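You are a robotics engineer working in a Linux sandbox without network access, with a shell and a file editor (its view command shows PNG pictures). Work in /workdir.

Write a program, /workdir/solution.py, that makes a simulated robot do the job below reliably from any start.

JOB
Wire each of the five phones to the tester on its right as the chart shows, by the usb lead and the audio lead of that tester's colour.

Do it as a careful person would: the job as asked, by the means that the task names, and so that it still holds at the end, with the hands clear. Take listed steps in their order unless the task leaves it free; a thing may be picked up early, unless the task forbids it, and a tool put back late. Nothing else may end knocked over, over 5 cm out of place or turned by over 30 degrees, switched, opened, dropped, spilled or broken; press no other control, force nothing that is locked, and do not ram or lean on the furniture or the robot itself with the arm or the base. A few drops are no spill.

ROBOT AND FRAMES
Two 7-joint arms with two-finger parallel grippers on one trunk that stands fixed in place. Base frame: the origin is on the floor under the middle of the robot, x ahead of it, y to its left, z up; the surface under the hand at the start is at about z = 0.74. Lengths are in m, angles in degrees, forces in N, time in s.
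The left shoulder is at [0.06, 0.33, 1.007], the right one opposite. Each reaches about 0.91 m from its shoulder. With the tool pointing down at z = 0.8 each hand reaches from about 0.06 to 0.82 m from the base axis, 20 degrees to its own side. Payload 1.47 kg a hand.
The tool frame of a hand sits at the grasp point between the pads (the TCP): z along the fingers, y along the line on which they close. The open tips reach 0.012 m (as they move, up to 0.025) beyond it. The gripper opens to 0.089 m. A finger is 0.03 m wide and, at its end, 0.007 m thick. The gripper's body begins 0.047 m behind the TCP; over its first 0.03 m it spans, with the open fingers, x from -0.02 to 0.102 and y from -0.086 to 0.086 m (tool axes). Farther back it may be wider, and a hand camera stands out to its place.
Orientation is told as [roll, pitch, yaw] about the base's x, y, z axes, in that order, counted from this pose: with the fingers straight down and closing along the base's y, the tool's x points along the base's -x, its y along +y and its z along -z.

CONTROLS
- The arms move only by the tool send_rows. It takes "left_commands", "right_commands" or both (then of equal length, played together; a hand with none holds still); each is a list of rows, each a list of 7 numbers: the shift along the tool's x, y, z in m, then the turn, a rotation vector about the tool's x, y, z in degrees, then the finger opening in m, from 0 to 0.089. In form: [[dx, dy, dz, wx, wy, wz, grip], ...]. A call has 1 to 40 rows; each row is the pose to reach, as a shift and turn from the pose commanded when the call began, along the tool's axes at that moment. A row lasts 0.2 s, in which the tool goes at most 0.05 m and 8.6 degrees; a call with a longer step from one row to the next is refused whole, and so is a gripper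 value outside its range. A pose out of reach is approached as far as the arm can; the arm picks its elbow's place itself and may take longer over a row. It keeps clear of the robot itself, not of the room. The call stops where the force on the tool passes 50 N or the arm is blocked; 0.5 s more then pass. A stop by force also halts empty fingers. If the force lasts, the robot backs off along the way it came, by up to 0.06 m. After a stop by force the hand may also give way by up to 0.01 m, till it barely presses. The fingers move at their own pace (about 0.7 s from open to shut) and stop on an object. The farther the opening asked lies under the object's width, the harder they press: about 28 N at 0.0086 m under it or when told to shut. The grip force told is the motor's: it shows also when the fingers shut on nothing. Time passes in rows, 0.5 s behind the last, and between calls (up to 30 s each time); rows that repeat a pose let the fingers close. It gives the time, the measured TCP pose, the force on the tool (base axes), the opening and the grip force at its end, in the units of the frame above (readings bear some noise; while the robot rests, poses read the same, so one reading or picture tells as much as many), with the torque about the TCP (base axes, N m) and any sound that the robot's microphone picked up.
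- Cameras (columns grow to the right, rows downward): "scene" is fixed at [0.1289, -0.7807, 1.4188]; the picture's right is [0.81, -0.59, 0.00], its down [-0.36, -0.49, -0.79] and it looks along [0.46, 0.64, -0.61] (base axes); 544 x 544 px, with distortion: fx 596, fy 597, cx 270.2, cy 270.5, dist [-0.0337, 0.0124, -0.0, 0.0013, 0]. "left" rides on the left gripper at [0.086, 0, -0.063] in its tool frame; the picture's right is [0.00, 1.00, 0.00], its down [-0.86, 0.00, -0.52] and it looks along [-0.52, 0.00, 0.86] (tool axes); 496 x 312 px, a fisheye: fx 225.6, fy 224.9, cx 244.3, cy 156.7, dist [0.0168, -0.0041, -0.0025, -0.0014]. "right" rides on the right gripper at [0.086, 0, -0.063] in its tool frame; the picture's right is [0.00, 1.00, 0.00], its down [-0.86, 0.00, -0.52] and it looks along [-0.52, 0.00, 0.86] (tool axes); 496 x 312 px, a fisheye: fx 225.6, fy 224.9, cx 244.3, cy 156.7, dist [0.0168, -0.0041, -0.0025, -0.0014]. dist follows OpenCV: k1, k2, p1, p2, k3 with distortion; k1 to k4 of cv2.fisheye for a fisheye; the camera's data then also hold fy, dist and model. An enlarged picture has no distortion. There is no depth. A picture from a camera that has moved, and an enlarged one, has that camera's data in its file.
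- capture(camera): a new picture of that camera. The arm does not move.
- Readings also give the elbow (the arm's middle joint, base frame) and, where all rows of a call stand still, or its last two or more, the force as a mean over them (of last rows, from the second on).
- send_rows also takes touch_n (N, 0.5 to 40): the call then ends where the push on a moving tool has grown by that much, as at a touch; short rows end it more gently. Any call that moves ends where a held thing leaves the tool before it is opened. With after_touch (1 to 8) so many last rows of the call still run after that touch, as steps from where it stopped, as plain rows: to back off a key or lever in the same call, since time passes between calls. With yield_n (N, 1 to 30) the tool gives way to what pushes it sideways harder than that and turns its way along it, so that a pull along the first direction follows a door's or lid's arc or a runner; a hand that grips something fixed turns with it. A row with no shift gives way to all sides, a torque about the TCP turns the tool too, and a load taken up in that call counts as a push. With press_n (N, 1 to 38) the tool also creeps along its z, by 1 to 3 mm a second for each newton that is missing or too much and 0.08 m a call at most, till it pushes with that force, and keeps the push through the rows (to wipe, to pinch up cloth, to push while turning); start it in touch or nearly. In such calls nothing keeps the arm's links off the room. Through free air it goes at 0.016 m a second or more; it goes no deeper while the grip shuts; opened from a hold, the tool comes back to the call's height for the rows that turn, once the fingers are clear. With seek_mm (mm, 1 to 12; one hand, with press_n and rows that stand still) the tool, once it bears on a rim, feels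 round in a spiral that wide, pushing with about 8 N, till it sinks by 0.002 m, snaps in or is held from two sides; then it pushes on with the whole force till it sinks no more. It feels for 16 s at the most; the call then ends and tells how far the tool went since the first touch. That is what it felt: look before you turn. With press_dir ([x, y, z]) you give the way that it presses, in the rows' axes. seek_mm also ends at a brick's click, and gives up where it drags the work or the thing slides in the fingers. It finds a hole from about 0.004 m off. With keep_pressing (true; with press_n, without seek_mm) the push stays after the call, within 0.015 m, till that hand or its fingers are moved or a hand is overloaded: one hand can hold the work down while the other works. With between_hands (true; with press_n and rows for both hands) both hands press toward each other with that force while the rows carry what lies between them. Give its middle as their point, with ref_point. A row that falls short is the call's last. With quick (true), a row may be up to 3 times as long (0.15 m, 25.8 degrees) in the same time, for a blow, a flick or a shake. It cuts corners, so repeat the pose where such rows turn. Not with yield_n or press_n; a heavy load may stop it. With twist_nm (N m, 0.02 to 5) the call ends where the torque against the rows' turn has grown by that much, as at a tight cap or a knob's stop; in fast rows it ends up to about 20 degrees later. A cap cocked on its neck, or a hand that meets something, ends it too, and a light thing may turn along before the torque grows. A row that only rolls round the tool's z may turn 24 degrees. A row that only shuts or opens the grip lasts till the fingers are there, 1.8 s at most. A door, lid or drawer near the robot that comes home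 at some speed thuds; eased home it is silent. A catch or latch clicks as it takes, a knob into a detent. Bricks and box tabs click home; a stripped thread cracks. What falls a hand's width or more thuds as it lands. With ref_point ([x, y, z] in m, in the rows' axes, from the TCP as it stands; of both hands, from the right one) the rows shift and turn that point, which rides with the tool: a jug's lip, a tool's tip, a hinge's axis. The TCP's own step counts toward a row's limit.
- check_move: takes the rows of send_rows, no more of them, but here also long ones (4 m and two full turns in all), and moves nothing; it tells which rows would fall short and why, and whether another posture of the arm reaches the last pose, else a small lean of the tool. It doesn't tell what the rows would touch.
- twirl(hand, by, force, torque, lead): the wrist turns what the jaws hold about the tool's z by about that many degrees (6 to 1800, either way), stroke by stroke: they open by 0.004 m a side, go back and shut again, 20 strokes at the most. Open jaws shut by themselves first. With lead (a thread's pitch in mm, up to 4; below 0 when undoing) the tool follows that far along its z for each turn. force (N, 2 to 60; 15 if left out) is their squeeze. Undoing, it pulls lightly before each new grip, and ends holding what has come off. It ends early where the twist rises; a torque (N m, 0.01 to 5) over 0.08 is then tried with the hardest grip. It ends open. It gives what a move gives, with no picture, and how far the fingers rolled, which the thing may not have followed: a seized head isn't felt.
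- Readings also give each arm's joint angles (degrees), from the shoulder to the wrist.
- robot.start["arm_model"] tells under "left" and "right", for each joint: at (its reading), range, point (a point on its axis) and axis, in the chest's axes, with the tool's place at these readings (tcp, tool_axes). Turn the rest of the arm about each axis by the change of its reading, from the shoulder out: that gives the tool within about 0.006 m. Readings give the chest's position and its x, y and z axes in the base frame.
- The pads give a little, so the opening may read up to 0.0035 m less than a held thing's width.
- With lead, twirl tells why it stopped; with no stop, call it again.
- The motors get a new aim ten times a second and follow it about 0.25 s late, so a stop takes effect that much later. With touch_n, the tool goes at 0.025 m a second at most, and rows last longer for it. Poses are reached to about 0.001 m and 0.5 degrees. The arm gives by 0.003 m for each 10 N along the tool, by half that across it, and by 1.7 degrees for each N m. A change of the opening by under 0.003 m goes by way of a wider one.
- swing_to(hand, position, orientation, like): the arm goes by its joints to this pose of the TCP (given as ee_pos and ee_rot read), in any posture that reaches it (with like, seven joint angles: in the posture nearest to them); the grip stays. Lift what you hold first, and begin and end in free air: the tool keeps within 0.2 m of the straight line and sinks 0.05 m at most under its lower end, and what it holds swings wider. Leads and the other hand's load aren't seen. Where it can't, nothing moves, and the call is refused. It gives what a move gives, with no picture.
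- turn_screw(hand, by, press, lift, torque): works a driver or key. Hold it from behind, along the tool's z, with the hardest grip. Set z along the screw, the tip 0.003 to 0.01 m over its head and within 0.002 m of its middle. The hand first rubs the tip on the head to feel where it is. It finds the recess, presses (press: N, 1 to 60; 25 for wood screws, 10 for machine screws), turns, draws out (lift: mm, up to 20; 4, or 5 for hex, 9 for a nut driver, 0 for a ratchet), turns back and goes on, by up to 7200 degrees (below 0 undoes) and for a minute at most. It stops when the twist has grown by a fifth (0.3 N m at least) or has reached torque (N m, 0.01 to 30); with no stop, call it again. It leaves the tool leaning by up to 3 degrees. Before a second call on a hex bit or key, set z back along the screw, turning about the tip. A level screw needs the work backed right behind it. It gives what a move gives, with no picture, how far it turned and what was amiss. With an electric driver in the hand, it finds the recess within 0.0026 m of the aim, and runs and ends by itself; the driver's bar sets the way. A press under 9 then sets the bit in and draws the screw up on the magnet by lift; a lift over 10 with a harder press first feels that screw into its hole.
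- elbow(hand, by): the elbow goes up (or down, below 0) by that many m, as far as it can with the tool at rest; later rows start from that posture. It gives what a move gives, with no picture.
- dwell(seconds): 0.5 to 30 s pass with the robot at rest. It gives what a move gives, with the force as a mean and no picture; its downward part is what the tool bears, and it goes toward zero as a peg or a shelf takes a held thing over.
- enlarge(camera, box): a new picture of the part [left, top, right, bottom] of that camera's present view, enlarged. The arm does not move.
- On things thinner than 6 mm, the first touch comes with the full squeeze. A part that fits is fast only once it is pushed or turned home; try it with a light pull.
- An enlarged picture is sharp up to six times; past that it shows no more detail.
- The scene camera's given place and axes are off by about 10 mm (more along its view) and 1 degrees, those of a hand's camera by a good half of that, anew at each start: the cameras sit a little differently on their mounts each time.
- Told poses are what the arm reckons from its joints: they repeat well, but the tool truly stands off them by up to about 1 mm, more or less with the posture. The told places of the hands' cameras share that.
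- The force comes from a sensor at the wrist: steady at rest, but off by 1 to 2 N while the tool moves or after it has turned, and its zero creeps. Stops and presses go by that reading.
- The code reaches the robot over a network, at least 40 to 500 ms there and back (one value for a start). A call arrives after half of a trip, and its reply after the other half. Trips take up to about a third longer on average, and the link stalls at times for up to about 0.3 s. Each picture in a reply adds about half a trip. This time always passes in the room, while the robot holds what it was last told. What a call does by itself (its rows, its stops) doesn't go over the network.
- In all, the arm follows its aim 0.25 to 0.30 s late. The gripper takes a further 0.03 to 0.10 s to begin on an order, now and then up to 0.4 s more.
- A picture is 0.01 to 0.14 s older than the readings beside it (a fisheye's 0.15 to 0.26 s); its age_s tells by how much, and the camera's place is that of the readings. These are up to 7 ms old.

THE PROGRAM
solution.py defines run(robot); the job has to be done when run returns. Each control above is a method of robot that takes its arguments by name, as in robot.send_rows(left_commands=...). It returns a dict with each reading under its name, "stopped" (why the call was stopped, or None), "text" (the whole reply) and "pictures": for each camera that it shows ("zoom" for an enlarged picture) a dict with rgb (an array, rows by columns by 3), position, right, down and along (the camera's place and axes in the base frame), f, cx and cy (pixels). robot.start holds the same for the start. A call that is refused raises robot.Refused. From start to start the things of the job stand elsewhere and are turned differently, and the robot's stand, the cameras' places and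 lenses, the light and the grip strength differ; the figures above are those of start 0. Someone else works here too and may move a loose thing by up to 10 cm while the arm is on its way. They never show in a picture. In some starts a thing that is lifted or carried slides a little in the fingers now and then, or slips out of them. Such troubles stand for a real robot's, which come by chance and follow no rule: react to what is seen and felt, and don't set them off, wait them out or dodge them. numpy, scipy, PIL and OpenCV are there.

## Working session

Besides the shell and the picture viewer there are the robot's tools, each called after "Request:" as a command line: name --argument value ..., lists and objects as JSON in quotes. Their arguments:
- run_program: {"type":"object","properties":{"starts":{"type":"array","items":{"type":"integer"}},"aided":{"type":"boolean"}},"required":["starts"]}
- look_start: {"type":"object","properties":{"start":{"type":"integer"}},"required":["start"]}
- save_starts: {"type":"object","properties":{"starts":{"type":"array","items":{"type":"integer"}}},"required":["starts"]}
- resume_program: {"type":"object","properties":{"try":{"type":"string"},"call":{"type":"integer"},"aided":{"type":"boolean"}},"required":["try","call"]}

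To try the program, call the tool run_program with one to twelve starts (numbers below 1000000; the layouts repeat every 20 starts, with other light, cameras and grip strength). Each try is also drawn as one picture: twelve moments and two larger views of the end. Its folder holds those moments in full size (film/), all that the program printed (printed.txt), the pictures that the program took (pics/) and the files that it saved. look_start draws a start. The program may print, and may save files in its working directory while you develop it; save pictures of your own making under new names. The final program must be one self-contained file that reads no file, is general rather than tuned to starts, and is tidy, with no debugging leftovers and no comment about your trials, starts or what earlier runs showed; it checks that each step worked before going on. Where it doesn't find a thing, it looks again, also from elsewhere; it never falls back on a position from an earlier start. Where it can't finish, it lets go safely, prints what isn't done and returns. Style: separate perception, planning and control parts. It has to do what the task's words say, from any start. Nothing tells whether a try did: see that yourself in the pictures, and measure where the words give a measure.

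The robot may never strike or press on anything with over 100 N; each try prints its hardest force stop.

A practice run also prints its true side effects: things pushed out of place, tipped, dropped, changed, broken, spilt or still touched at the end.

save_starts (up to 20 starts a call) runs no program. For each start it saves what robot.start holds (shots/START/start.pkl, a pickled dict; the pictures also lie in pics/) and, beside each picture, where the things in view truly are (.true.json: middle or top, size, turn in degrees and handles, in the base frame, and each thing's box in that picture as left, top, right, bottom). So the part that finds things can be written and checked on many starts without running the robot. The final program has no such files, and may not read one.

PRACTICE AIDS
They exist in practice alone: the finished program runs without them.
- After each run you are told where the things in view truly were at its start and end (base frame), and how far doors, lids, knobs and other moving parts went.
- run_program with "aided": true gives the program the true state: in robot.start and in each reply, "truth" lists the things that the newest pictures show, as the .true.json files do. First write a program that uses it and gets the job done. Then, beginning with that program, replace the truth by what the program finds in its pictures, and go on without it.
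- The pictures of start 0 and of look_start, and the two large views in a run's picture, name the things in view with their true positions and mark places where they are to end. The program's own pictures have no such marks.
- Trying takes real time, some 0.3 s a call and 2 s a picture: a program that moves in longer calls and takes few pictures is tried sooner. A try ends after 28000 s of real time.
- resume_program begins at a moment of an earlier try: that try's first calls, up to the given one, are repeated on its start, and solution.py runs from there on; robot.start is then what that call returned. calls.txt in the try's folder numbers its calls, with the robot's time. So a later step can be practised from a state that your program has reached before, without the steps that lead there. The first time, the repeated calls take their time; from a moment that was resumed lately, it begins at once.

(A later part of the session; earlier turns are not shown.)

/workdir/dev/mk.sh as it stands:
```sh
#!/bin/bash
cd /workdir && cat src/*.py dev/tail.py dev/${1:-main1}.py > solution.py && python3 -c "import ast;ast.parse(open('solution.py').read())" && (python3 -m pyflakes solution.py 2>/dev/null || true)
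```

```bash
cd /workdir && cat src/60_skills.py
```

```text
# ======================================================================================
# Control: the steps of the job
# ======================================================================================

TOUCH_FORCE, SNAG_FORCE, PUSH_FORCE = 4, 6, 16
PARTING_HEIGHT = BODY_HEIGHT + 2.5 * MM
READY_GAP = 0.046           # between the face and a plug that is being aimed
DEEPEST_SAG = 0.014         # of a cable that lies beyond the table's edge
STEEPEST_PITCH = -27 * DEG  # of a hand before a socket
SWING_ROWS = 4              # in which a hanging lead swings to and fro
ROUNDS = 130

# For the pictures in which the rack is sought: ahead and aside of the robot, height, and pitch in degrees.
SEARCH_POSES = [(0.44, 0.25, 0.29, -10), (0.36, 0.16, 0.33, -20), (0.48, 0.32, 0.30, -10)]
# For the pictures that calibrate a hand's camera: station, distance, height, then yaw, pitch and roll in degrees.
CALIBRATION_POSES = [(1, 0.17, 0.17, 0, -10, 0), (1, 0.07, 0.07, -15, -5, 0), (1, 0.07, 0.07, 45, -5, 0),
                     (1, 0.07, 0.07, 0, -10, 18), (1, 0.07, 0.07, 0, -10, -18), (1, 0.07, 0.07, 0, -32, 0),
                     (2, 0.07, 0.06, 0, 0, 0), (1, 0.07, 0.06, 0, 0, 0)]
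# For the pictures of the table: the left hand's place, height and pitch in degrees, and how far aside it looks.
SURVEY_POSES = [(-0.14 + 0.24j, 0.28, 15, (0.12, 0.37)), (-0.17 + 0.29j, 0.30, 10, (0.15, 0.46)),
                (-0.10 + 0.20j, 0.30, 20, (0.10, 0.40))]
# For the pictures of a wired station: the hand's offset from it, and how far a plug that is home may seem to stand out
# and askew. The last look only judges, and mends nothing.
SEAT_CHECKS = [(-0.02, 1.2 * MM, 1.5 * MM), (-0.04 + 0.03j, 1.6 * MM, 1.8 * MM), (-0.03 - 0.02j, 2.0 * MM, 2.0 * MM),
               (-0.02, 2.2 * MM, None)]


class Worker:
    """Carries out the steps that the planner picks, and checks each of them."""

    def __init__(self, robot):
        self.body = Body(robot)
        self.hands = list(self.body.hands.values())
        self.progress = self.arms = None

    # ---- Getting one's bearings

    def set_up(self):
        """Finds the rack and calibrates the hands' cameras on its sockets, from one place or another."""
        views = []
        for ahead, aside, height, pitch in SEARCH_POSES:
            for hand in self.hands:
                hand.use_frame(Frame(NOMINAL_TABLE_Z * UP), np.zeros(6))
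                hand.opening = WIDE_OPEN
            self.rise({hand: pose_at(complex(ahead, hand.sign * aside), height, pitch=pitch * DEG) for hand in self.hands})
            views += [hand.look() for hand in self.hands]
            found = find_rack(views) or find_rack(views[-2:])
            log('rack', found)  #DBG
            if found and self.calibrate_on(*found):
                return
        raise Setback("the rack of stations is not to be seen")

    def calibrate_on(self, rack, colours):
        sockets, shots = sockets_of(colours), []
        for hand in self.hands:
            hand.use_frame(rack, hand.mount_error)
        for station, distance, height, *angles in CALIBRATION_POSES:
            yaw, pitch, roll = np.radians(angles)
            middles = {hand: 1j * hand.sign * station * STATION_PITCH for hand in self.hands}
            self.body.travel({hand: pose_at(middle - distance * heading(hand.sign * yaw), height,
                                            hand.sign * yaw, pitch, hand.sign * roll) for hand, middle in middles.items()})
            shots += [(hand.side, hand.look_at(above(middle + np.array([-0.08j, 0.08j]), SOCKET_HEIGHT)).picture,
                       [socket for socket in sockets if abs(socket.left - middle.imag) < 0.07])
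                      for hand, middle in middles.items()]
        fitted = calibrate(rack, shots)
        log('cal', fitted and [(f.origin, round(f.yaw / DEG, 2), e) for f, e in fitted.values()])  #DBG
        save('cal', (rack, shots, fitted))  #DBG
        if fitted:
            self.progress, self.arms = Progress(sockets), [Arm(side, fitted["left"][0]) for side in SIDES]
            for hand in self.hands:
                hand.use_frame(*fitted[hand.side])
        return bool(fitted)

    # ---- Looking and getting about

    def rise(self, goals):
        """Takes the hands to poses high over the table, where the arms can be put in order."""
        for hand in self.hands:
            if hand.pose[2] > 0.24:
                hand.mend_posture()
        self.body.travel(goals)

    def approach(self, hand, goal):
        """Brings one empty hand to its work while the other gets out of its way."""
        other, = (other for other in self.hands if other is not hand)
        aside = pose_at(under(other.frame.from_base([0.42, other.sign * 0.44, 0])), 0.3, yaw=other.sign * 20 * DEG)
        if hand not in self.body.travel({hand: goal, other: aside}):
            raise Setback("the hand did not get to its place")

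    def survey(self, variant):
        """Looks at the whole table from above, with both hands."""
        place, height, pitch, asides = SURVEY_POSES[variant % len(SURVEY_POSES)]
        for hand in self.hands:
            hand.opening = WIDE_OPEN if hand.pose[2] > 0.055 else hand.opening
        self.body.travel({hand: pose_at(complex(place.real, hand.sign * place.imag), height, pitch=pitch * DEG)
                          for hand in self.hands})
        views = [hand.look_at(above(lattice([-0.37, 0], [hand.sign * aside]), 0)) for hand in self.hands for aside in asides]
        for hand in self.hands:
            if hand.pose[2] > 0.24:
                hand.mend_posture()
        half_width = max(asides) + 0.19
        save('survey', (views, set(self.progress.seated), half_width))  #DBG
        return Table(views, Grid(complex(-0.41, -half_width), complex(-0.004, half_width), 0.8 * MM))

    def look_closely(self, hand, pose, height, expected=()):
        """Hovers over a pose with open fingers and looks at what lies there."""
        place, yaw = under(pose), pose[5]
        hand.opening = 0.06
        self.approach(hand, raised(pose, HOVER_HEIGHT))
        view = hand.look_at(above(place + lattice([-0.05, 0.045], [-0.045, 0.045]) * heading(yaw), 0))
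        low, high = place - 0.06 - 0.06j, place + 0.06 + 0.06j
        save('close', (view, low, high, height, set(self.progress.seated)))  #DBG
        return Table([view], Grid(low, complex(min(high.real, -0.004), high.imag), 0.4 * MM), height, expected)

    def check_seats(self, sockets):
        """Gives those of the sockets in which a plug is seated."""
        stations = [[socket for socket in sockets if socket.colour == colour] for colour in COLOURS]
        return {socket for station in stations if station for socket in self.check_station(station)}

    def check_station(self, sockets):
        """Looks at sockets of one station from above, and again from elsewhere while one looks wrong.
        Plugs that stand out or askew are pressed home. Gives the sockets in which one is seated."""
        arm, doubtful = max(self.arms, key=lambda arm: arm.outwards(1j * sockets[0].left)), sockets
        for offset, longest_gap, widest_skew in SEAT_CHECKS:
            try:
                errors = self.look_at_seats(arm, doubtful, offset)
                doubtful = [socket for socket in doubtful if socket not in errors or errors[socket][0] > longest_gap]
                for socket, (gap, skew) in errors.items():
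                    if widest_skew and (gap > longest_gap or abs(skew) > widest_skew):
                        doubtful = sockets
                        self.press_home(arm, socket, max(gap, 0), skew * (abs(skew) > widest_skew))
            except Setback as e:
                log('SETBACK seat', e)  #DBG
                self.let_go()
            if not doubtful:
                break
        return set(sockets) - set(doubtful)

    def look_at_seats(self, arm, sockets, offset):
        """The gap and the skew of the plug in each of the sockets that has one."""
        hand, middle = self.body.hands[arm.side], 1j * np.mean([socket.left for socket in sockets])
        self.approach(hand, pose_at(middle + offset, 0.13))
        view = hand.look_at(above(middle + lattice([-0.04], [-0.08, 0.08]), SOCKET_HEIGHT))
        save('seat', (view, sockets))  #DBG
        log('gaps', sockets[0].colour, [(s.kind, e and '%.1f/%.1f' % (e[0] * 1e3, e[1] * 1e3)) for s in sockets for e in [seat_error(view, s)]])  #DBG
        return {socket: error for socket in sockets if (error := seat_error(view, socket))}

    # ---- Taking and letting go

    def take(self, hand, grasp, depth=4 * MM):
        """Goes down round a thing, to the grasp's height or till the fingers feel the table, and shuts
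        them; gives its width. Fingers that land on its edge try again, opened wider."""
        def sink():
            hand.go(grasp.pose(grasp.height or -depth), speed=0.01, smoothing=1, touch_n=TOUCH_FORCE)

        def is_above(height):
            return hand.measured_pose()[2] > grasp.pose(height)[2]

        if self.come_down(hand, grasp) if grasp.entry is None else self.part_cables(hand, grasp):
            sink()
        if is_above(4.5 * MM) and not is_above(0.015):
            hand.go(raised(hand.pose, hand.pose[2] + 4 * MM), smoothing=1)
            hand.grip(grasp.opening + 9 * MM)
            sink()
        if is_above(6.5 * MM):
            raise Setback("the fingers did not get down to the table")
        return hand.grip(0.0)

    def come_down(self, hand, grasp):
        """Brings open fingers down round a thing, to just over the table; tells whether they got there."""
        near, low = grasp.pose(0.02), grasp.pose(0.008)
        hand.opening = grasp.opening
        return self.body.play({hand: np.vstack([along_legs([hand.pose, raised(near, 0.05), near], speed=0.08),
                                                along_legs([near, low], speed=0.04)])})

    def part_cables(self, hand, grasp):
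        """Brings shut fingers down beside raised cables and over a plug, and opens them there, so that
        no cable gets between them; tells whether they got there."""
        beside = replace(grasp, place=grasp.entry).pose(PARTING_HEIGHT)
        hand.opening = 1 * MM
        if not hand.go(raised(beside, 0.05), speed=0.06, rest=1):
            return False
        if not hand.go(beside, speed=0.025, smoothing=1, touch_n=TOUCH_FORCE):
            hand.go(raised(hand.pose, hand.pose[2] + 2 * MM), smoothing=1)
        hand.go(raised(grasp.pose(0), hand.pose[2]), speed=0.025, smoothing=1, touch_n=TOUCH_FORCE)
        hand.grip(grasp.opening)
        return True

    def carry(self, hand, *waypoints):
        """Moves what a hand holds, gently enough that a snagged cable pulls no plug out."""
        width = hand.width
        if hand.pose[2] < 5 * MM:
            hand.go(raised(hand.pose, 7 * MM), speed=0.03, smoothing=1)
        if hand.width < 0.6 * width or not hand.go(*waypoints, speed=0.05, smoothing=1, rest=1, touch_n=SNAG_FORCE):
            raise Setback("the lead is caught or has slipped")
        if hand.width < 0.6 * width:
            raise Setback("the lead has slipped")

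    def put_down(self, hand):
        """Lowers to the table what a hand holds, opens the fingers and raises them. A cable may cling
        to a finger, so then they open wider as soon as they are above the other cables."""
        holds_cable = 0.8 * MM < hand.width < 4 * MM
        if hand.width > 0.8 * MM and hand.pose[2] > 7 * MM:
            hand.go(raised(hand.pose, 6 * MM if holds_cable else 2 * MM), touch_n=TOUCH_FORCE)
        if holds_cable:
            hand.grip(hand.width + 5 * MM, raised(hand.pose, max(hand.pose[2], 0.016)))
        self.release(hand, 0.03 if holds_cable else 5 * MM)

    def release(self, hand, play=5 * MM):
        hand.grip(hand.width + play, raised(hand.pose, max(hand.pose[2], HOVER_HEIGHT)))

    def let_go(self):
        """Ends whatever the hands were doing; what they hold is put down clear of the rack."""
        for hand in self.hands:
            if hand.opening == 0:
                if hand.pose[2] > 0.02 and hand.pose[0] > -0.06:
                    hand.go(advanced(hand.pose, -0.06 - hand.pose[0]), speed=0.04)
                self.put_down(hand)
            elif hand.pose[2] < 0.055:
                hand.go(raised(hand.pose, HOVER_HEIGHT))

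    # ---- Moving a lead

    def move(self, step):
        hand, grasp = self.body.hands[step.arm.side], step.grasp
        table = self.look_closely(hand, grasp.pose(0), CABLE_RADIUS)
        shift = find_cable_again(table, step.end.socket.colour, step.piece)
        log('move', short(step), 'grasp', cmm(grasp.place), round(grasp.yaw / DEG), 'open %.1f' % (grasp.opening * 1000), grasp.height, 'shift', shift is not None and cmm(shift), 'landing', cmm(step.landing))  #DBG
        if shift is None:
            raise Setback("the lead is no longer where it was")
        width = self.take(hand, replace(grasp, place=grasp.place + shift), depth=DEEPEST_SAG)
        if not 0.27 * step.width < width < step.width + 1.1 * MM:
            raise Setback("the fingers did not get just that lead")
        self.carry(hand, *step.way)
        if step.flight and not hand.go(*step.flight, speed=0.14, smoothing=SWING_ROWS):
            raise Setback("the lead has slipped")
        self.put_down(hand)

    # ---- Plugging in

    def plug_in(self, step):
        hand, socket = self.body.hands[step.arm.side], step.end.socket
        reach = self.take_plug(hand, step)
        ready = advanced(np.append(socket.point - reach, [0, hand.pose[4], 0]), -READY_GAP + 0.1 * hand.pose[4])
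        self.carry(hand, raised(hand.pose, CARRY_HEIGHT), raised(ready, CARRY_HEIGHT), ready)
        home = self.aim(hand, socket, reach)
        snapped = home is not None and self.push_home(hand, socket, home)
        if not snapped and hand.width > 6 * MM:
            hand.go(advanced(hand.pose, ready[0] - hand.pose[0]), speed=0.04)
            self.carry(hand, raised(hand.pose, CARRY_HEIGHT), pose_at(step.refuge - GRASP_BACK / 3, CARRY_HEIGHT, 0, hand.pose[4]))
            raise Setback("the plug did not go in")
        self.release(hand)
        if not snapped and not self.check_seats([socket]):
            raise Setback("the plug has slipped")

    def take_plug(self, hand, step):
        """Finds the plug again and takes it; gives the way from the finger tips to the front of its body."""
        plug, socket, record = step.end.plug, step.end.socket, self.progress.records[step.end.socket.key]
        pose = pose_at(plug.at(plug.length / 2 - GRASP_BACK), 0, *step.arm.way_to_hold(plug, socket))
        table = self.look_closely(hand, pose, BODY_HEIGHT / 2, [plug])
        alike = [seen for seen in table.plugs(plug.colour) if abs(seen.middle - plug.middle) < 0.015
                 or seen.unlikeness(socket.kind) < plug.unlikeness(socket.kind) + 2]
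        log('close', short(step), 'was', cmm(plug.middle), round(plug.yaw / DEG), [(cmm(p.middle), round(p.yaw / DEG), '%.1fx%.1f m%.2f' % (p.length * 1e3, p.width * 1e3, p.misfit)) for p in table.plugs(plug.colour)])  #DBG
        if not alike:
            raise Setback("the plug is no longer where it was")
        plug = min(alike, key=lambda seen: abs(seen.middle - plug.middle) / 0.01 + seen.unlikeness(socket.kind))
        hold, room = step.arm.way_to_hold(plug, socket), Room(table, self.progress.seated)
        grasp = hold and plug_grasp(plug, hold[0], room)[1]
        if not grasp:
            raise Setback("the plug cannot be taken as it lies")
        if len(record.setbacks) % 2 == 0:
            grasp = parting_grasp(plug, grasp, socket, room)
        grasp = replace(grasp, pitch=hold[1])
        log('grasp', 'open %.1f' % (grasp.opening * 1000), grasp.height, np.round(np.degrees(hold)), '' if grasp.entry is None else 'PART %.0f' % (1000 * ((grasp.entry - grasp.place) / heading(grasp.yaw)).imag))  #DBG
        width = self.take(hand, grasp)
        on_its_side = abs(width - BODY_HEIGHT) < 1.1 * MM
        if on_its_side and socket.kind != "audio":
            self.tip_over(hand, step.refuge, (-1) ** record.steps)
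            raise Setback("the plug lay on its side")
        if not on_its_side and abs(width - PLUGS[socket.kind].width) > 1.1 * MM:
            raise Setback("the fingers did not get just the plug")
        tips, height = hand.measured_pose(), PLUGS[socket.kind].width if on_its_side else BODY_HEIGHT
        if grasp.entry is not None:
            self.carry(hand, replace(grasp, place=grasp.way_out).pose(7 * MM))
        return np.array([((plug.front - under(tips)) / heading(plug.yaw)).real, 0, height / 2 - tips[2]])

    def tip_over(self, hand, place, way):
        """Lets a plug that is held on its side down aslant, to the left or the right, so that it comes to lie flat."""
        aslant = pose_at(place, 0.032, hand.sign * 5 * DEG, roll=way * 40 * DEG)
        self.carry(hand, raised(hand.pose, CARRY_HEIGHT), raised(aslant, CARRY_HEIGHT), aslant)
        hand.grip(0.025, pose_at(place, HOVER_HEIGHT))

    def aim(self, hand, socket, reach):
        """Looks at a held plug and its socket; gives the pose at which it will be home and level,
        or None if it is not in the fingers as it should be."""
        pitch = hand.pose[4]
        hand.pose = hand.measured_pose()
        front = hand.pose[:3] + reach
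        view = hand.look_at([*above(under(front) + lattice([-0.04], [-0.015, 0.015]), front[2]), socket.point + 0.014 * UP])
        save('held', (view, None, socket, front))  #DBG
        held = find_held_plug(view, socket, front)
        if held is None:
            return None
        contrast, mouth = find_socket(view, socket, 3 * MM)
        log('held', 'reach', mm(reach), 'plug', mm(held[0] - front), 'droop %.1f' % (held[1] / DEG), 'mouth', contrast > LEAST_CONTRAST and mm(mouth - socket.point))  #DBG
        front, droop = held
        if droop < -9 * DEG:    # it looks that long when a cable lies across its pin
            return None
        tilt = max(-droop, STEEPEST_PITCH - pitch) if abs(droop) > 2.5 * DEG else 0
        target = above(1j * (mouth[1] if contrast > LEAST_CONTRAST else socket.left), SOCKET_HEIGHT)
        return np.append(target - turn(pitch=tilt) @ (front - hand.pose[:3]), [0, pitch + tilt, 0])

    def push(self, hand, home, *lead_in):
        """Pushes on towards a pose and a little beyond; tells whether the plug snapped in."""
        start = [hand.pose, *lead_in]
        path = along_legs([start[-1], advanced(home, 7 * MM)], 0.01, smoothing=1)
        self.body.play({hand: np.vstack([along_legs(start, 0.025, smoothing=1), path]) if lead_in else path}, touch_n=PUSH_FORCE)
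        log('push', self.body.heard("snap"), mm(hand.measured_pose() - home))  #DBG
        return self.body.heard("snap")

    def seek(self, hand, home):
        """Feels round for the mouth with a plug that bears on the rim; tells whether it snapped in."""
        ahead = tool_frame(hand.pose)[1][0]
        self.body.play({hand: hand.pose[None]}, press_n=PUSH_FORCE, seek_mm=4, press_dir=ahead.tolist())
        hand.pose = hand.measured_pose()
        log('seek', self.body.heard("snap"), mm(hand.measured_pose() - home))  #DBG
        return self.body.heard("snap")

    def push_home(self, hand, socket, home):
        """Pushes the plug in; tells whether it snapped home. One that jams on its way is let go for a moment,
        so that its socket lines it up."""
        shape = PLUGS[socket.kind]
        entered = home[0] - 0.55 * shape.pin_length
        snapped = self.push(hand, home, advanced(home, -shape.pin_length - 5 * MM))
        if not snapped and hand.pose[0] < entered and hand.width > 6 * MM:
            snapped = self.seek(hand, home)
        for _ in range(2):
            if not snapped and hand.pose[0] > entered and hand.width > 6 * MM:
                hand.go(advanced(hand.measured_pose(), -1.5 * MM), smoothing=1)
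                hand.grip(hand.width + 3 * MM, np.append(hand.pose[0] - 2 * MM, home[1:]))
                snapped = hand.grip(0.0) > 6 * MM and self.push(hand, home)
        hand.go(hand.measured_pose(), smoothing=1)
        return snapped

    def press_home(self, arm, socket, gap, skew):
        """Takes a plug that is not quite home, lines it up and pushes it on. If one that stood out straight
        does not snap, it is drawn out, which frees a cable that may be pinched before it, and put in again."""
        hand, pitch = self.body.hands[arm.side], min(arm.pitches_at(socket), key=abs, default=0.0)
        home = pose_at(1j * socket.left - GRASP_BACK - 4 * MM, SOCKET_HEIGHT - 3 * MM, 0, pitch)
        round_it = pose_at(under(home) - gap + 0.9j * skew, home[2], 0, pitch)
        hand.opening = PLUGS[socket.kind].width + abs(skew) + 6 * MM
        self.approach(hand, raised(round_it, HOVER_HEIGHT))
        hand.go(round_it, rest=1, touch_n=TOUCH_FORCE)
        if hand.measured_pose()[2] < home[2] + 2 * MM:
            hand.go(advanced(home, -gap), speed=0.02, smoothing=1, touch_n=SNAG_FORCE)
            if hand.grip(0.0) > 6 * MM and not self.push(hand, home) and not skew:
                hand.go(advanced(home, -READY_GAP), speed=0.02, smoothing=1, rest=3)
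                if not self.push_home(hand, socket, home):
                    raise Setback("the plug did not go in again")
            hand.go(hand.measured_pose(), smoothing=1)
        self.release(hand)

    # ---- The whole job

    def attempt(self, step):
        """Carries out a step; tells whether it worked."""
        try:
            self.move(step) if isinstance(step, Move) else self.plug_in(step)
        except Setback as setback:
            log('SETBACK', short(step), setback)  #DBG
            self.let_go()
            return False
        return True

    def work(self):
        self.set_up()
        vain_looks = 0
        for _ in range(ROUNDS):
            step = Planner(self.survey(vain_looks), self.progress, self.arms).next_step()
            if step:
                worked = self.attempt(step)
                self.progress.note(step, worked)
            if self.body.pop_heard:
                self.body.pop_heard = False
                log('POP')  #DBG
                self.progress.seated = self.check_seats([socket for socket in self.progress.sockets if socket in self.progress.seated])
            vain_looks = 0 if step else vain_looks + 1
            if not self.progress.open_sockets or vain_looks == len(SURVEY_POSES):
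                believed, self.progress.seated = self.progress.seated, self.check_seats(self.progress.sockets)
                if self.progress.seated == believed or not self.progress.open_sockets:
                    break
                vain_looks = 0

    def withdraw(self):
        self.let_go()
        self.body.travel({hand: pose_at(under(hand.frame.from_base([0.42, hand.sign * 0.28, 0])), 0.3, hand.sign * 10 * DEG)
                          for hand in self.hands})


def run(robot):
    worker = Worker(robot)
    for part in (worker.work, worker.withdraw):
        try:
            part()
        except (Setback, robot.Refused) as trouble:
            print(f"Broke off: {trouble}.")
    if worker.progress is None:
        print("Not done: no lead is plugged in.")
    else:
        print("\n".join(f"Not done: {socket}." for socket in worker.progress.open_sockets) or "All plugs are seated.")
```

```bash
cd /workdir && dev/mk.sh && for s in 139 150 123; do echo "=== $s"; grep -n -E "SKEWED|gaps|push|SETBACK|POP|seek" runs/031_start$s/log.txt | sed -n '/SKEWED/,$p' | cut -c1-200; done; cat dev/tail.py
```

```text
=== 139
161:SKEWED wide -1 0.022
165:gaps red [('small', '-0.0/0.3'), ('wide', '1.0/-6.0'), ('audio', '-0.0/0.3'), ('audio', '-0.3/0.0')]
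172:push False [2.8 -0.8 0.1 0.0 0.6 -0.1]
178:gaps red [('small', '0.5/0.0'), ('wide', '-0.2/-0.6'), ('audio', '0.2/0.1'), ('audio', '-0.8/0.1')]
184:SKEWED small -1 0.02
188:gaps red [('small', '7.2/-0.8'), ('wide', '0.3/-0.4'), ('audio', '0.5/0.2'), ('audio', '0.2/0.1')]
195:push False [-3.4 -0.5 -0.2 -0.2 0.7 -0.0]
198:push True [-0.5 -0.2 0.7 0.2 -0.3 -0.0]
205:gaps red [('small', '1.7/0.9'), ('wide', '-0.3/-0.5'), ('audio', '0.4/0.2'), ('audio', '-1.1/0.2')]
212:push False [-0.8 -0.1 0.2 0.3 0.5 -0.0]
215:push True [-1.0 -0.4 0.1 -0.1 0.1 -0.0]
222:gaps red [('small', '0.8/-0.5'), ('wide', '0.4/-0.6'), ('audio', '-0.2/-0.4'), ('audio', '0.3/-0.3')]
228:SKEWED wide 1 0.016
232:gaps red [('small', '0.7/-0.1'), ('wide', '0.8/7.0'), ('audio', '-0.0/0.0'), ('audio', '-0.0/-0.2')]
239:push False [4.0 -0.3 -0.4 0.0 0.4 -0.0]
245:gaps red [('small', '1.0/0.0'), ('wide', '-0.5/-0.3'), ('audio', '0.5/0.1'), ('audio', '-0.8/0.2')]
251:SKEWED small 1 0.011
255:gaps red [('small', '-0.0/4.6'), ('wide', '-0.2/-0.5'), ('audio', '0.2/-0.2'), ('audio', '-0.0/-0.4')]
263:gaps red [('small', '1.2/5.1'), ('wide', '-0.5/-0.3'), ('audio', '0.9/-0.2'), ('audio', '-1.1/0.1')]
271:gaps red [('small', '-0.1/4.8'), ('wide', '-0.1/0.2'), ('audio', '0.8/-0.1'), ('audio', '0.1/0.1')]
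279:gaps red [('small', '0.2/4.7'), ('wide', '-0.2/-0.4'), ('audio', '1.0/-0.1'), ('audio', '-0.0/-0.3')]
285:SKEWED audio -1 0.015
289:gaps red [('small', '0.5/4.8'), ('wide', '0.0/-0.0'), ('audio', '1.0/-0.0'), ('audio', '1.2/0.7')]
296:push False [1.4 -0.1 0.0 0.1 0.8 -0.2]
305:push False [-0.3 -0.4 0.6 0.1 0.4 -0.4]
308:push True [-0.1 -0.7 0.1 0.0 -0.3 -0.0]
315:gaps red [('small', '0.4/0.0'), ('wide', '-0.3/-0.4'), ('audio', '0.7/-0.1'), ('audio', '-0.6/0.5')]
=== 150
241:SKEWED wide -1 0.022
245:gaps purple [('small', '0.3/0.5'), ('wide', '-0.1/-6.5'), ('audio', '0.1/0.3'), ('audio', '0.3/-0.0')]
253:gaps purple [('small', '0.3/0.2'), ('wide', '-0.4/-6.5'), ('audio', '0.8/-0.1'), ('audio', '-0.2/-0.3')]
261:gaps purple [('small', '0.2/0.5'), ('wide', '0.0/-6.3'), ('audio', '-0.6/0.5'), ('audio', '0.9/-0.4')]
269:gaps purple [('small', '0.3/0.6'), ('wide', '0.4/-6.2'), ('audio', '0.1/0.4'), ('audio', '0.8/-0.2')]
275:SKEWED small -1 0.02
279:gaps purple [('small', '7.3/-3.9'), ('wide', '0.6/-6.2'), ('audio', '0.1/0.2'), ('audio', '0.6/-0.4')]
293:push False [1.9 0.5 -0.4 0.1 0.8 0.2]
299:gaps purple [('small', '7.6/-4.1'), ('wide', '-0.1/-0.5'), ('audio', '0.8/0.1'), ('audio', '0.0/-0.2')]
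310:gaps purple [('small', '4.9/-5.8'), ('wide', '-0.0/-0.0'), ('audio', '-0.3/0.4'), ('audio', '0.7/-0.2')]
321:gaps purple [('small', '0.9/-7.0'), ('wide', '-0.1/-0.2'), ('audio', '-0.2/0.4'), ('audio', '0.6/-0.1')]
327:SKEWED wide 1 0.016
331:gaps purple [('small', '8.6/-4.9'), ('wide', '2.1/5.7'), ('audio', '0.1/0.2'), ('audio', '0.8/-0.3')]
345:push False [2.0 0.3 -0.2 -0.1 0.7 -0.0]
351:gaps purple [('small', '9.3/-3.8'), ('wide', '0.4/-0.6'), ('audio', '1.3/0.0'), ('audio', '0.3/-0.1')]
362:gaps purple [('small', '6.0/-5.8'), ('wide', '0.0/-0.3'), ('audio', '-0.3/0.3'), ('audio', '0.7/-0.3')]
373:gaps purple [('small', None), ('wide', '0.1/-0.5'), ('audio', '0.1/0.3'), ('audio', '0.6/-0.3')]
379:SKEWED small 1 0.011
383:gaps purple [('small', None), ('wide', '0.1/-0.8'), ('audio', '0.1/0.0'), ('audio', '0.6/-0.5')]
387:gaps purple [('small', None)]
391:gaps purple [('small', None)]
395:gaps purple [('small', None)]
401:SKEWED audio -1 0.015
405:gaps purple [('small', None), ('wide', '-0.1/-0.4'), ('audio', '0.1/0.5'), ('audio', '1.3/0.3')]
412:push False [0.4 0.5 0.2 0.3 0.4 -0.1]
415:push True [0.9 0.4 -0.1 0.2 0.3 -0.0]
422:gaps purple [('small', None), ('wide', '0.1/-0.6'), ('audio', '1.0/0.1'), ('audio', '0.0/-0.1')]
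426:gaps purple [('small', None)]
430:gaps purple [('small', None)]
=== 123
210:SKEWED wide -1 0.022
214:gaps red [('small', '0.4/-0.2'), ('wide', '1.7/-5.7'), ('audio', '0.3/-0.2'), ('audio', '0.1/-0.3')]
221:push False [2.4 -0.6 0.5 0.0 0.2 -0.1]
227:gaps red [('small', '0.3/-0.5'), ('wide', '-0.1/-0.9'), ('audio', '0.6/-0.2'), ('audio', '-0.7/-0.4')]
233:SKEWED small -1 0.02
237:gaps red [('small', '7.9/0.4'), ('wide', '0.2/-0.6'), ('audio', '0.4/0.1'), ('audio', '0.1/-0.2')]
248:gaps red [('small', None), ('wide', '-0.1/-0.7'), ('audio', None), ('audio', '-0.7/-0.2')]
252:gaps red [('small', None), ('audio', None)]
256:gaps red [('small', None), ('audio', None)]
262:SKEWED wide 1 0.016
266:gaps red [('small', None), ('wide', '0.4/7.0'), ('audio', '8.9/-0.1'), ('audio', '-0.1/-0.4')]
273:push False [1.6 -0.7 0.1 0.2 0.7 -0.0]
282:push False [-8.7 -0.2 -0.3 0.1 0.0 -0.1]
285:push True [-8.1 -0.2 -1.2 0.1 0.3 -0.3]
292:gaps red [('small', None), ('wide', '3.1/-1.1'), ('audio', None), ('audio', '-0.7/-0.3')]
299:push False [1.0 -0.3 0.5 0.1 0.8 -0.1]
302:push True [1.2 -0.6 0.3 0.1 0.9 -0.1]
309:gaps red [('small', None), ('wide', '-0.5/-0.8'), ('audio', '-0.3/-0.2'), ('audio', '-0.3/-0.4')]
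313:gaps red [('small', None)]
319:SKEWED small 1 0.011
323:gaps red [('small', None), ('wide', '-0.6/-1.0'), ('audio', '9.6/-0.2'), ('audio', '-0.1/-0.3')]
330:push False [-9.0 -0.3 -1.1 0.1 0.7 -0.0]
333:push True [-8.5 -0.1 -0.9 -0.2 -0.1 -0.3]
340:gaps red [('small', None), ('wide', '-0.6/-1.0'), ('audio', '0.6/-0.0'), ('audio', '-0.7/-0.1')]
344:gaps red [('small', None)]
348:gaps red [('small', None)]
354:SKEWED audio -1 0.015
358:gaps red [('small', None), ('wide', '-0.3/-0.8'), ('audio', '9.6/0.1'), ('audio', '1.1/0.3')]
365:push False [-8.3 -0.1 0.2 0.1 0.2 -0.0]
368:push True [-7.6 -0.2 -0.7 0.0 0.4 -0.1]
375:gaps red [('small', None), ('wide', '-0.9/-1.0'), ('audio', '0.6/0.3'), ('audio', '0.1/0.2')]
379:gaps red [('small', None)]
383:gaps red [('small', None)]
import pickle as _pk, time as _tm, collections as _co
_n=_co.Counter(); _t0=_tm.time()
np.set_printoptions(suppress=True,precision=4,linewidth=250)
def log(*a):
    with open('log.txt','a') as f: print(*a,file=f)
def save(name,x):
    def plain(o):
        if isinstance(o,View): return dict(_='View',picture=o.picture,position=o.position,axes=o.axes)
        if isinstance(o,(Plug,Socket,Frame)): return dict(_=type(o).__name__,**o.__dict__)
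        if isinstance(o,(list,tuple,set)): return [plain(i) for i in o]
        if isinstance(o,dict) and 'rgb' not in o: return {k:plain(v) for k,v in o.items()}
        return o
    _n[name]+=1; _pk.dump(plain(x),open('%s%02d.pkl'%(name,_n[name]),'wb')); log('saved',name,_n[name],'wall %.0f'%(_tm.time()-_t0))
def mm(p):
    p=np.array(p,float); return '['+' '.join(['%.1f'%(v*1000) for v in p[:3]]+['%.1f'%(v/DEG) for v in p[3:]])+']'
def cmm(c): return '(%.1f,%.1f)'%(c.real*1000,c.imag*1000)
def short(s):
    k=s.end.socket; return k.colour[0]+k.lead[0]+k.device[0]+'/'+s.arm.side[0]+(('r' if s.flight else 'b' if s.width>0.005 else 'P' if s.landing.real<-0.175 else 'c') if isinstance(s,Move) else '')
```

```bash
cd /workdir && cat src/00_head.py src/50_control.py
```

```text
"""Wires five phones to their testers with the usb and audio leads of each tester's colour.

Each lead is lifted by its bend, which frees it from the others, and laid down in front of its
station; then its plugs are picked up one by one and pushed home. The file has four parts:
the model of the things, perception, planning and control; run() at the end ties them together.

Lengths are in m and angles in radians. Once the rack of stations is found, all places are told
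in its frame: the origin lies on the table under the middle of the sockets' face, the first axis
points into the sockets, the second to the left and the third up. A place on the table is a
complex number, ahead + 1j * left, so that multiplying by heading(angle) turns it.
"""
from collections import defaultdict
from dataclasses import dataclass, field, replace
from functools import cached_property, reduce
from itertools import combinations, product

import cv2
import numpy as np
from scipy import ndimage
from scipy.optimize import least_squares
from scipy.spatial.transform import Rotation

# ======================================================================================
# Model: the robot and the things of the job
# ======================================================================================

MM = 0.001
DEG = np.pi / 180
UP = np.array([0.0, 0.0, 1.0])

SIDES = {"left": 1, "right": -1}
TOOL_DOWN = np.diag([-1.0, 1.0, -1.0])
FINGER_REACH = 0.026        # from the TCP to the tips of nearly shut fingers
FINGER_HALF_WIDTH = 0.015
FINGER_THICKNESS = 0.007
KNUCKLE_THICKNESS = 0.028   # of a finger at the height of the sockets
WIDE_OPEN = 0.089
NOMINAL_TABLE_Z = 0.74

PAINTS = {"red": (3, 0.68), "yellow": (48, 0.75), "green": (129, 0.52), "blue": (220, 0.66), "purple": (270, 0.54)}
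COLOURS = list(PAINTS)      # each paint is told by its hue in degrees and its saturation

CABLE_LENGTH = 0.32
CABLE_RADIUS = 0.0015
RELIEF_LENGTH = 0.009       # of the sleeve between a plug's body and its cable
SLEEVE_RADIUS = 0.0028
BODY_HEIGHT = 0.0076
EDGE_RADIUS = 0.002         # of a plug's body


@dataclass(frozen=True)
class PlugShape:
    width: float
    length: float
    pin_length: float
    mouth: tuple            # half the width and half the height of its socket's mouth
    held_length: float      # of its outline, as the hand's camera sees it lying level in the fingers
    seated_length: float    # by which its body stands out from the face when it is home


PLUGS = {
    "small": PlugShape(0.0122, 0.0225, 0.007, (0.00475, 0.00185), 0.0242, 0.0225),
    "wide": PlugShape(0.0158, 0.026, 0.009, (0.00655, 0.00285), 0.0285, 0.026),
    "audio": PlugShape(0.0095, 0.0225, 0.014, (0.0023, 0.0023), 0.0231, 0.0211),
}

# For each lead: the device, the kind of plug and the offset to the left of the station's middle.
WIRING = {
    "usb": (("phone", "small", 0.0323), ("tester", "wide", -0.0265)),
    "audio": (("phone", "audio", 0.0584), ("tester", "audio", -0.0584)),
}
SOCKET_HEIGHT = 0.0358
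SOCKET_RIM = 0.0007
STATION_PITCH = 0.158
PLATE_FRONT = -0.009        # the rack's base plate stands out in front of the face
TABLE_FRONT, TABLE_HALF_WIDTH = -0.3, 0.43
TESTER_OFFSET, TESTER_WIDTH, TESTER_LENGTH, TESTER_TOP = -0.0425, 0.064, 0.115, 0.049


@dataclass(frozen=True)
class Socket:
    colour: str
    lead: str
    device: str
    kind: str
    left: float

    @property
    def key(self):
        return self.colour, self.lead

    @property
    def point(self):
        return above(1j * self.left, SOCKET_HEIGHT)

    def __str__(self):
        return f"{self.colour} {self.lead} lead into the {self.device}"


def sockets_of(colours):
    """All sockets of a rack whose testers have these colours from left to right."""
    return [Socket(colour, lead, device, kind, ((len(colours) - 1) / 2 - index) * STATION_PITCH + offset)
            for index, colour in enumerate(colours)
            for lead, ends in WIRING.items() for device, kind, offset in ends]


@dataclass(frozen=True)
class Frame:
    """A level frame, given by its origin and yaw in the robot's base frame."""
    origin: np.ndarray
    yaw: float = 0.0

    def to_base(self, points):
        return self.origin + np.asarray(points, float) @ turn(yaw=self.yaw).T

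    def from_base(self, points):
        return (np.asarray(points, float) - self.origin) @ turn(yaw=self.yaw)


def heading(angle):
    return np.exp(1j * np.asarray(angle))


def wrap(angle):
    return (angle + np.pi) % (2 * np.pi) - np.pi


def turn(roll=0.0, pitch=0.0, yaw=0.0):
    return Rotation.from_euler("xyz", [roll, pitch, yaw]).as_matrix()


def lattice(aheads, lefts):
    """All places with one of these distances ahead and one of these to the left."""
    return (np.reshape(aheads, (-1, 1)) + 1j * np.asarray(lefts)).ravel()


def rectangle(back, front, half_width):
    """The corners of a rectangle that lies along the first axis."""
    return lattice([back, front], [-half_width, half_width])[[0, 1, 3, 2]]


def above(places, height):
    """The points at that height over places on the table."""
    return np.stack(np.broadcast_arrays(np.real(places), np.imag(places), height), axis=-1)


def under(point):
    return complex(point[0], point[1])


# ======================================================================================
# Control: hands
# ======================================================================================

ROW_TIME, ROWS_PER_CALL = 0.2, 40
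MAX_STEP, MAX_TURN = 0.045, 8 * DEG
HOVER_HEIGHT = 0.075        # at which the finger tips clear the rack

# Joint angles with the elbow out, which leave the wrist room to turn either way; the second
# set gives the same shape with the shoulder turned round.
POSTURES = [[-75, 48, 112, 110, -36, 95, -135], [105, -48, -68, 110, -36, 95, -135]]
ELBOW_HEIGHTS = (1.16, 1.25)
FOLDED_ELBOW = 155          # degrees, beyond which the hand may meet its own upper arm


class Setback(Exception):
    """A step did not work. The hands let go, and the table is looked at afresh."""


def tool_frame(pose):
    """The TCP and the tool's axes for a pose (x, y, z, roll, pitch, yaw) of the finger tips."""
    axes = turn(*pose[3:]) @ TOOL_DOWN
    return pose[:3] - FINGER_REACH * axes[:, 2], axes


def along_legs(waypoints, speed, smoothing=2, rest=0):
    """Poses, one for each row, along straight legs; smoothed over some rows, with some at rest after them."""
    waypoints = np.array(waypoints)
    legs = np.diff(waypoints, axis=0)
    turns = np.linalg.norm(legs[:, 3:], axis=1)
    lengths = np.linalg.norm(legs[:, :3], axis=1) + FINGER_REACH * turns
    marks = np.append(0, np.cumsum(np.maximum(lengths / min(speed * ROW_TIME, MAX_STEP), turns / MAX_TURN) + 1e-6))
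    count = int(np.ceil(marks[-1]))
    progress = np.arange(2 - smoothing, count + smoothing + rest) / count * marks[-1]
    return np.stack([np.convolve(np.interp(progress, marks, column), np.ones(smoothing) / smoothing, "valid")
                     for column in waypoints.T], axis=1)


class Hand:
    """One arm with its gripper and camera. Poses are those of the middle of the finger tips."""

    def __init__(self, body, side):
        self.body, self.side, self.sign = body, side, SIDES[side]
        self.frame, self.mount_error = Frame(NOMINAL_TABLE_Z * UP), np.zeros(6)
        self.pose = self.measured_pose()
        self.opening = min(self.width, WIDE_OPEN)
        self.first_sight = body.readings["pictures"][side], self.frame, tool_frame(self.pose)

    def reading(self, name):
        return self.body.readings[f"{self.side}_{name}"]

    @property
    def width(self):
        return self.reading("grip_width")

    def use_frame(self, frame, mount_error):
        self.frame, self.mount_error = frame, mount_error
        self.pose = self.measured_pose()

    def measured_pose(self):
        angles = np.radians(self.reading("ee_rot"))
        angles[2] = own_yaw(self.side, angles[2] - self.frame.yaw)
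        return np.append(self.frame.from_base(self.reading("ee_pos")) - FINGER_REACH * turn(*angles) @ UP, angles)

    def is_at(self, pose, slack=1):
        gap = self.measured_pose() - pose
        return np.linalg.norm(gap[:3]) < slack * 3 * MM and np.linalg.norm(wrap(gap[3:])) < slack * 1.5 * DEG

    def rows(self, poses):
        origin, axes = tool_frame(self.pose)
        rows = []
        for tcp, new_axes in map(tool_frame, poses):
            twist = Rotation.from_matrix(axes.T @ new_axes).as_rotvec(degrees=True)
            rows.append([*((tcp - origin) @ axes).tolist(), *twist.tolist(), float(self.opening)])
        return rows

    def go(self, *waypoints, speed=0.2, smoothing=2, rest=0, **options):
        """Moves through the waypoints; tells whether it got there."""
        return self.body.play({self: along_legs([self.pose, *waypoints], speed, smoothing, rest)}, **options)

    def grip(self, opening, *waypoints, speed=0.12):
        """Sets the fingers, then moves on through the waypoints, if any; gives the opening reached."""
        self.opening = min(opening, WIDE_OPEN)
        path = along_legs([self.pose, *waypoints], speed) if waypoints else [self.pose]
        self.body.play({self: np.array([self.pose, *path])})
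        return self.width

    def way_to(self, pose):
        """Waypoints to a pose, led in by a rise clear of the rack if the hand is low."""
        return [raised(self.pose, HOVER_HEIGHT), pose] if self.pose[2] < 0.055 else [pose]

    def catch_up(self, pose):
        """Gets the hand to a pose that it may have fallen short of. Close to the shoulder it first makes
        room by going ahead; elsewhere a lower elbow gives the wrist more room."""
        for attempt in range(3):
            self.pose = self.measured_pose()
            if self.is_at(pose):
                break
            if attempt and self.reading("joint angles")[3] > FOLDED_ELBOW and self.pose[2] > 0.02:
                self.go(advanced(self.pose, 0.04))
                self.body.call("elbow", hand=self.side, by=0.04)
            elif attempt:
                self.body.call("elbow", hand=self.side, by=-0.03)
            self.go(*self.way_to(pose), rest=2)
        self.pose = self.measured_pose()
        return self.is_at(pose)

    def mend_posture(self):
        """Swings the arm into its working posture if it is in another one. The hand must be high up."""
        angles = self.reading("joint angles")
        if angles[1] > 0 > angles[6] and ELBOW_HEIGHTS[0] < self.reading("elbow")[2] < ELBOW_HEIGHTS[1]:
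            return
        for posture in POSTURES:
            try:
                self.body.call("swing_to", hand=self.side, position=list(self.reading("ee_pos")),
                               orientation=list(self.reading("ee_rot")), like=posture)
                break
            except Setback as e:
                log('swing refused', e)  #DBG
                continue
        log('swung', self.side, angles, self.reading("joint angles"), self.reading("elbow"), self.body.readings['time'], self.body.readings['stopped'])  #DBG
        self.pose = self.measured_pose()

    def view_of(self, picture):
        return View(picture, self.frame, self.mount_error)

    def look(self):
        return self.view_of(self.body.robot.capture(camera=self.side)["pictures"][self.side])

    def look_at(self, points):
        """An enlarged view that holds these points, as far as the camera sees them."""
        tcp, axes = tool_frame(self.measured_pose())
        picture, first_frame, (first_tcp, first_axes) = self.first_sight
        as_at_first = first_tcp + (np.reshape(points, (-1, 3)) - tcp) @ axes @ first_axes.T
        pixels = View(picture, first_frame, self.mount_error).project(as_at_first)
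        size = np.array(picture["rgb"].shape[1::-1])
        low = np.clip(pixels.min(axis=0), 0, size - 30)
        high = np.clip(pixels.max(axis=0), low + 30, size)
        box = [int(value) for value in (*low, *high)]
        return self.view_of(self.body.robot.enlarge(camera=self.side, box=box)["pictures"]["zoom"])


class Body:
    """The link to the robot, with its newest readings."""

    def __init__(self, robot):
        self.robot, self.readings = robot, robot.start
        self.pop_heard = False      # as when a plug is pulled out
        self.hands = {side: Hand(self, side) for side in SIDES}

    def call(self, control, **arguments):
        try:
            self.readings = getattr(self.robot, control)(**arguments)
        except self.robot.Refused as refusal:
            raise Setback(f"a move was refused: {refusal}") from refusal
        self.pop_heard |= self.heard("pop")

    def heard(self, sound):
        return sound in str(self.readings.get("heard"))

    def play(self, paths, **options):
        """Plays paths of poses for one hand or both; tells whether they ran to their ends."""
        length = max(map(len, paths.values()))
        turns_far = any(np.ptp(path[:, 5]) > 160 * DEG for path in paths.values())
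        for indices in np.array_split(np.arange(length), np.ceil(length / (20 if turns_far else ROWS_PER_CALL))):
            parts = {hand: path[np.minimum(indices, len(path) - 1)] for hand, path in paths.items()}
            self.call("send_rows", **{f"{hand.side}_commands": hand.rows(part) for hand, part in parts.items()}, **options)
            arrived = not self.readings["stopped"] and all(hand.is_at(part[-1], slack=3) for hand, part in parts.items())
            for hand, part in parts.items():
                hand.pose = part[-1] if arrived else hand.measured_pose()
                log('   ', hand.side[0], '%.1f' % self.readings['time'], len(part), mm(part[-1]), 'err', mm(hand.measured_pose() - part[-1]), 'F', np.round(hand.reading('contact_force'), 1), 'w %.1f' % (hand.width * 1000), np.round(hand.reading('joint angles')).astype(int), 'e%.2f' % hand.reading('elbow')[2], (self.readings['stopped'] or '')[:110], self.readings.get('heard', ''), '' if arrived or self.readings['stopped'] else 'SHORT ' + self.readings['text'][:300].replace('\n', ' '))  #DBG
            if not arrived:
                return False
        return True

    def travel(self, goals):
        """Takes empty hands through free air to their poses, and lets them come to rest.
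        Gives the hands that got there."""
        self.play({hand: along_legs([hand.pose, *hand.way_to(goal)], speed=0.22, rest=2) for hand, goal in goals.items()})
        return [hand for hand, goal in goals.items() if hand.catch_up(goal)]
```

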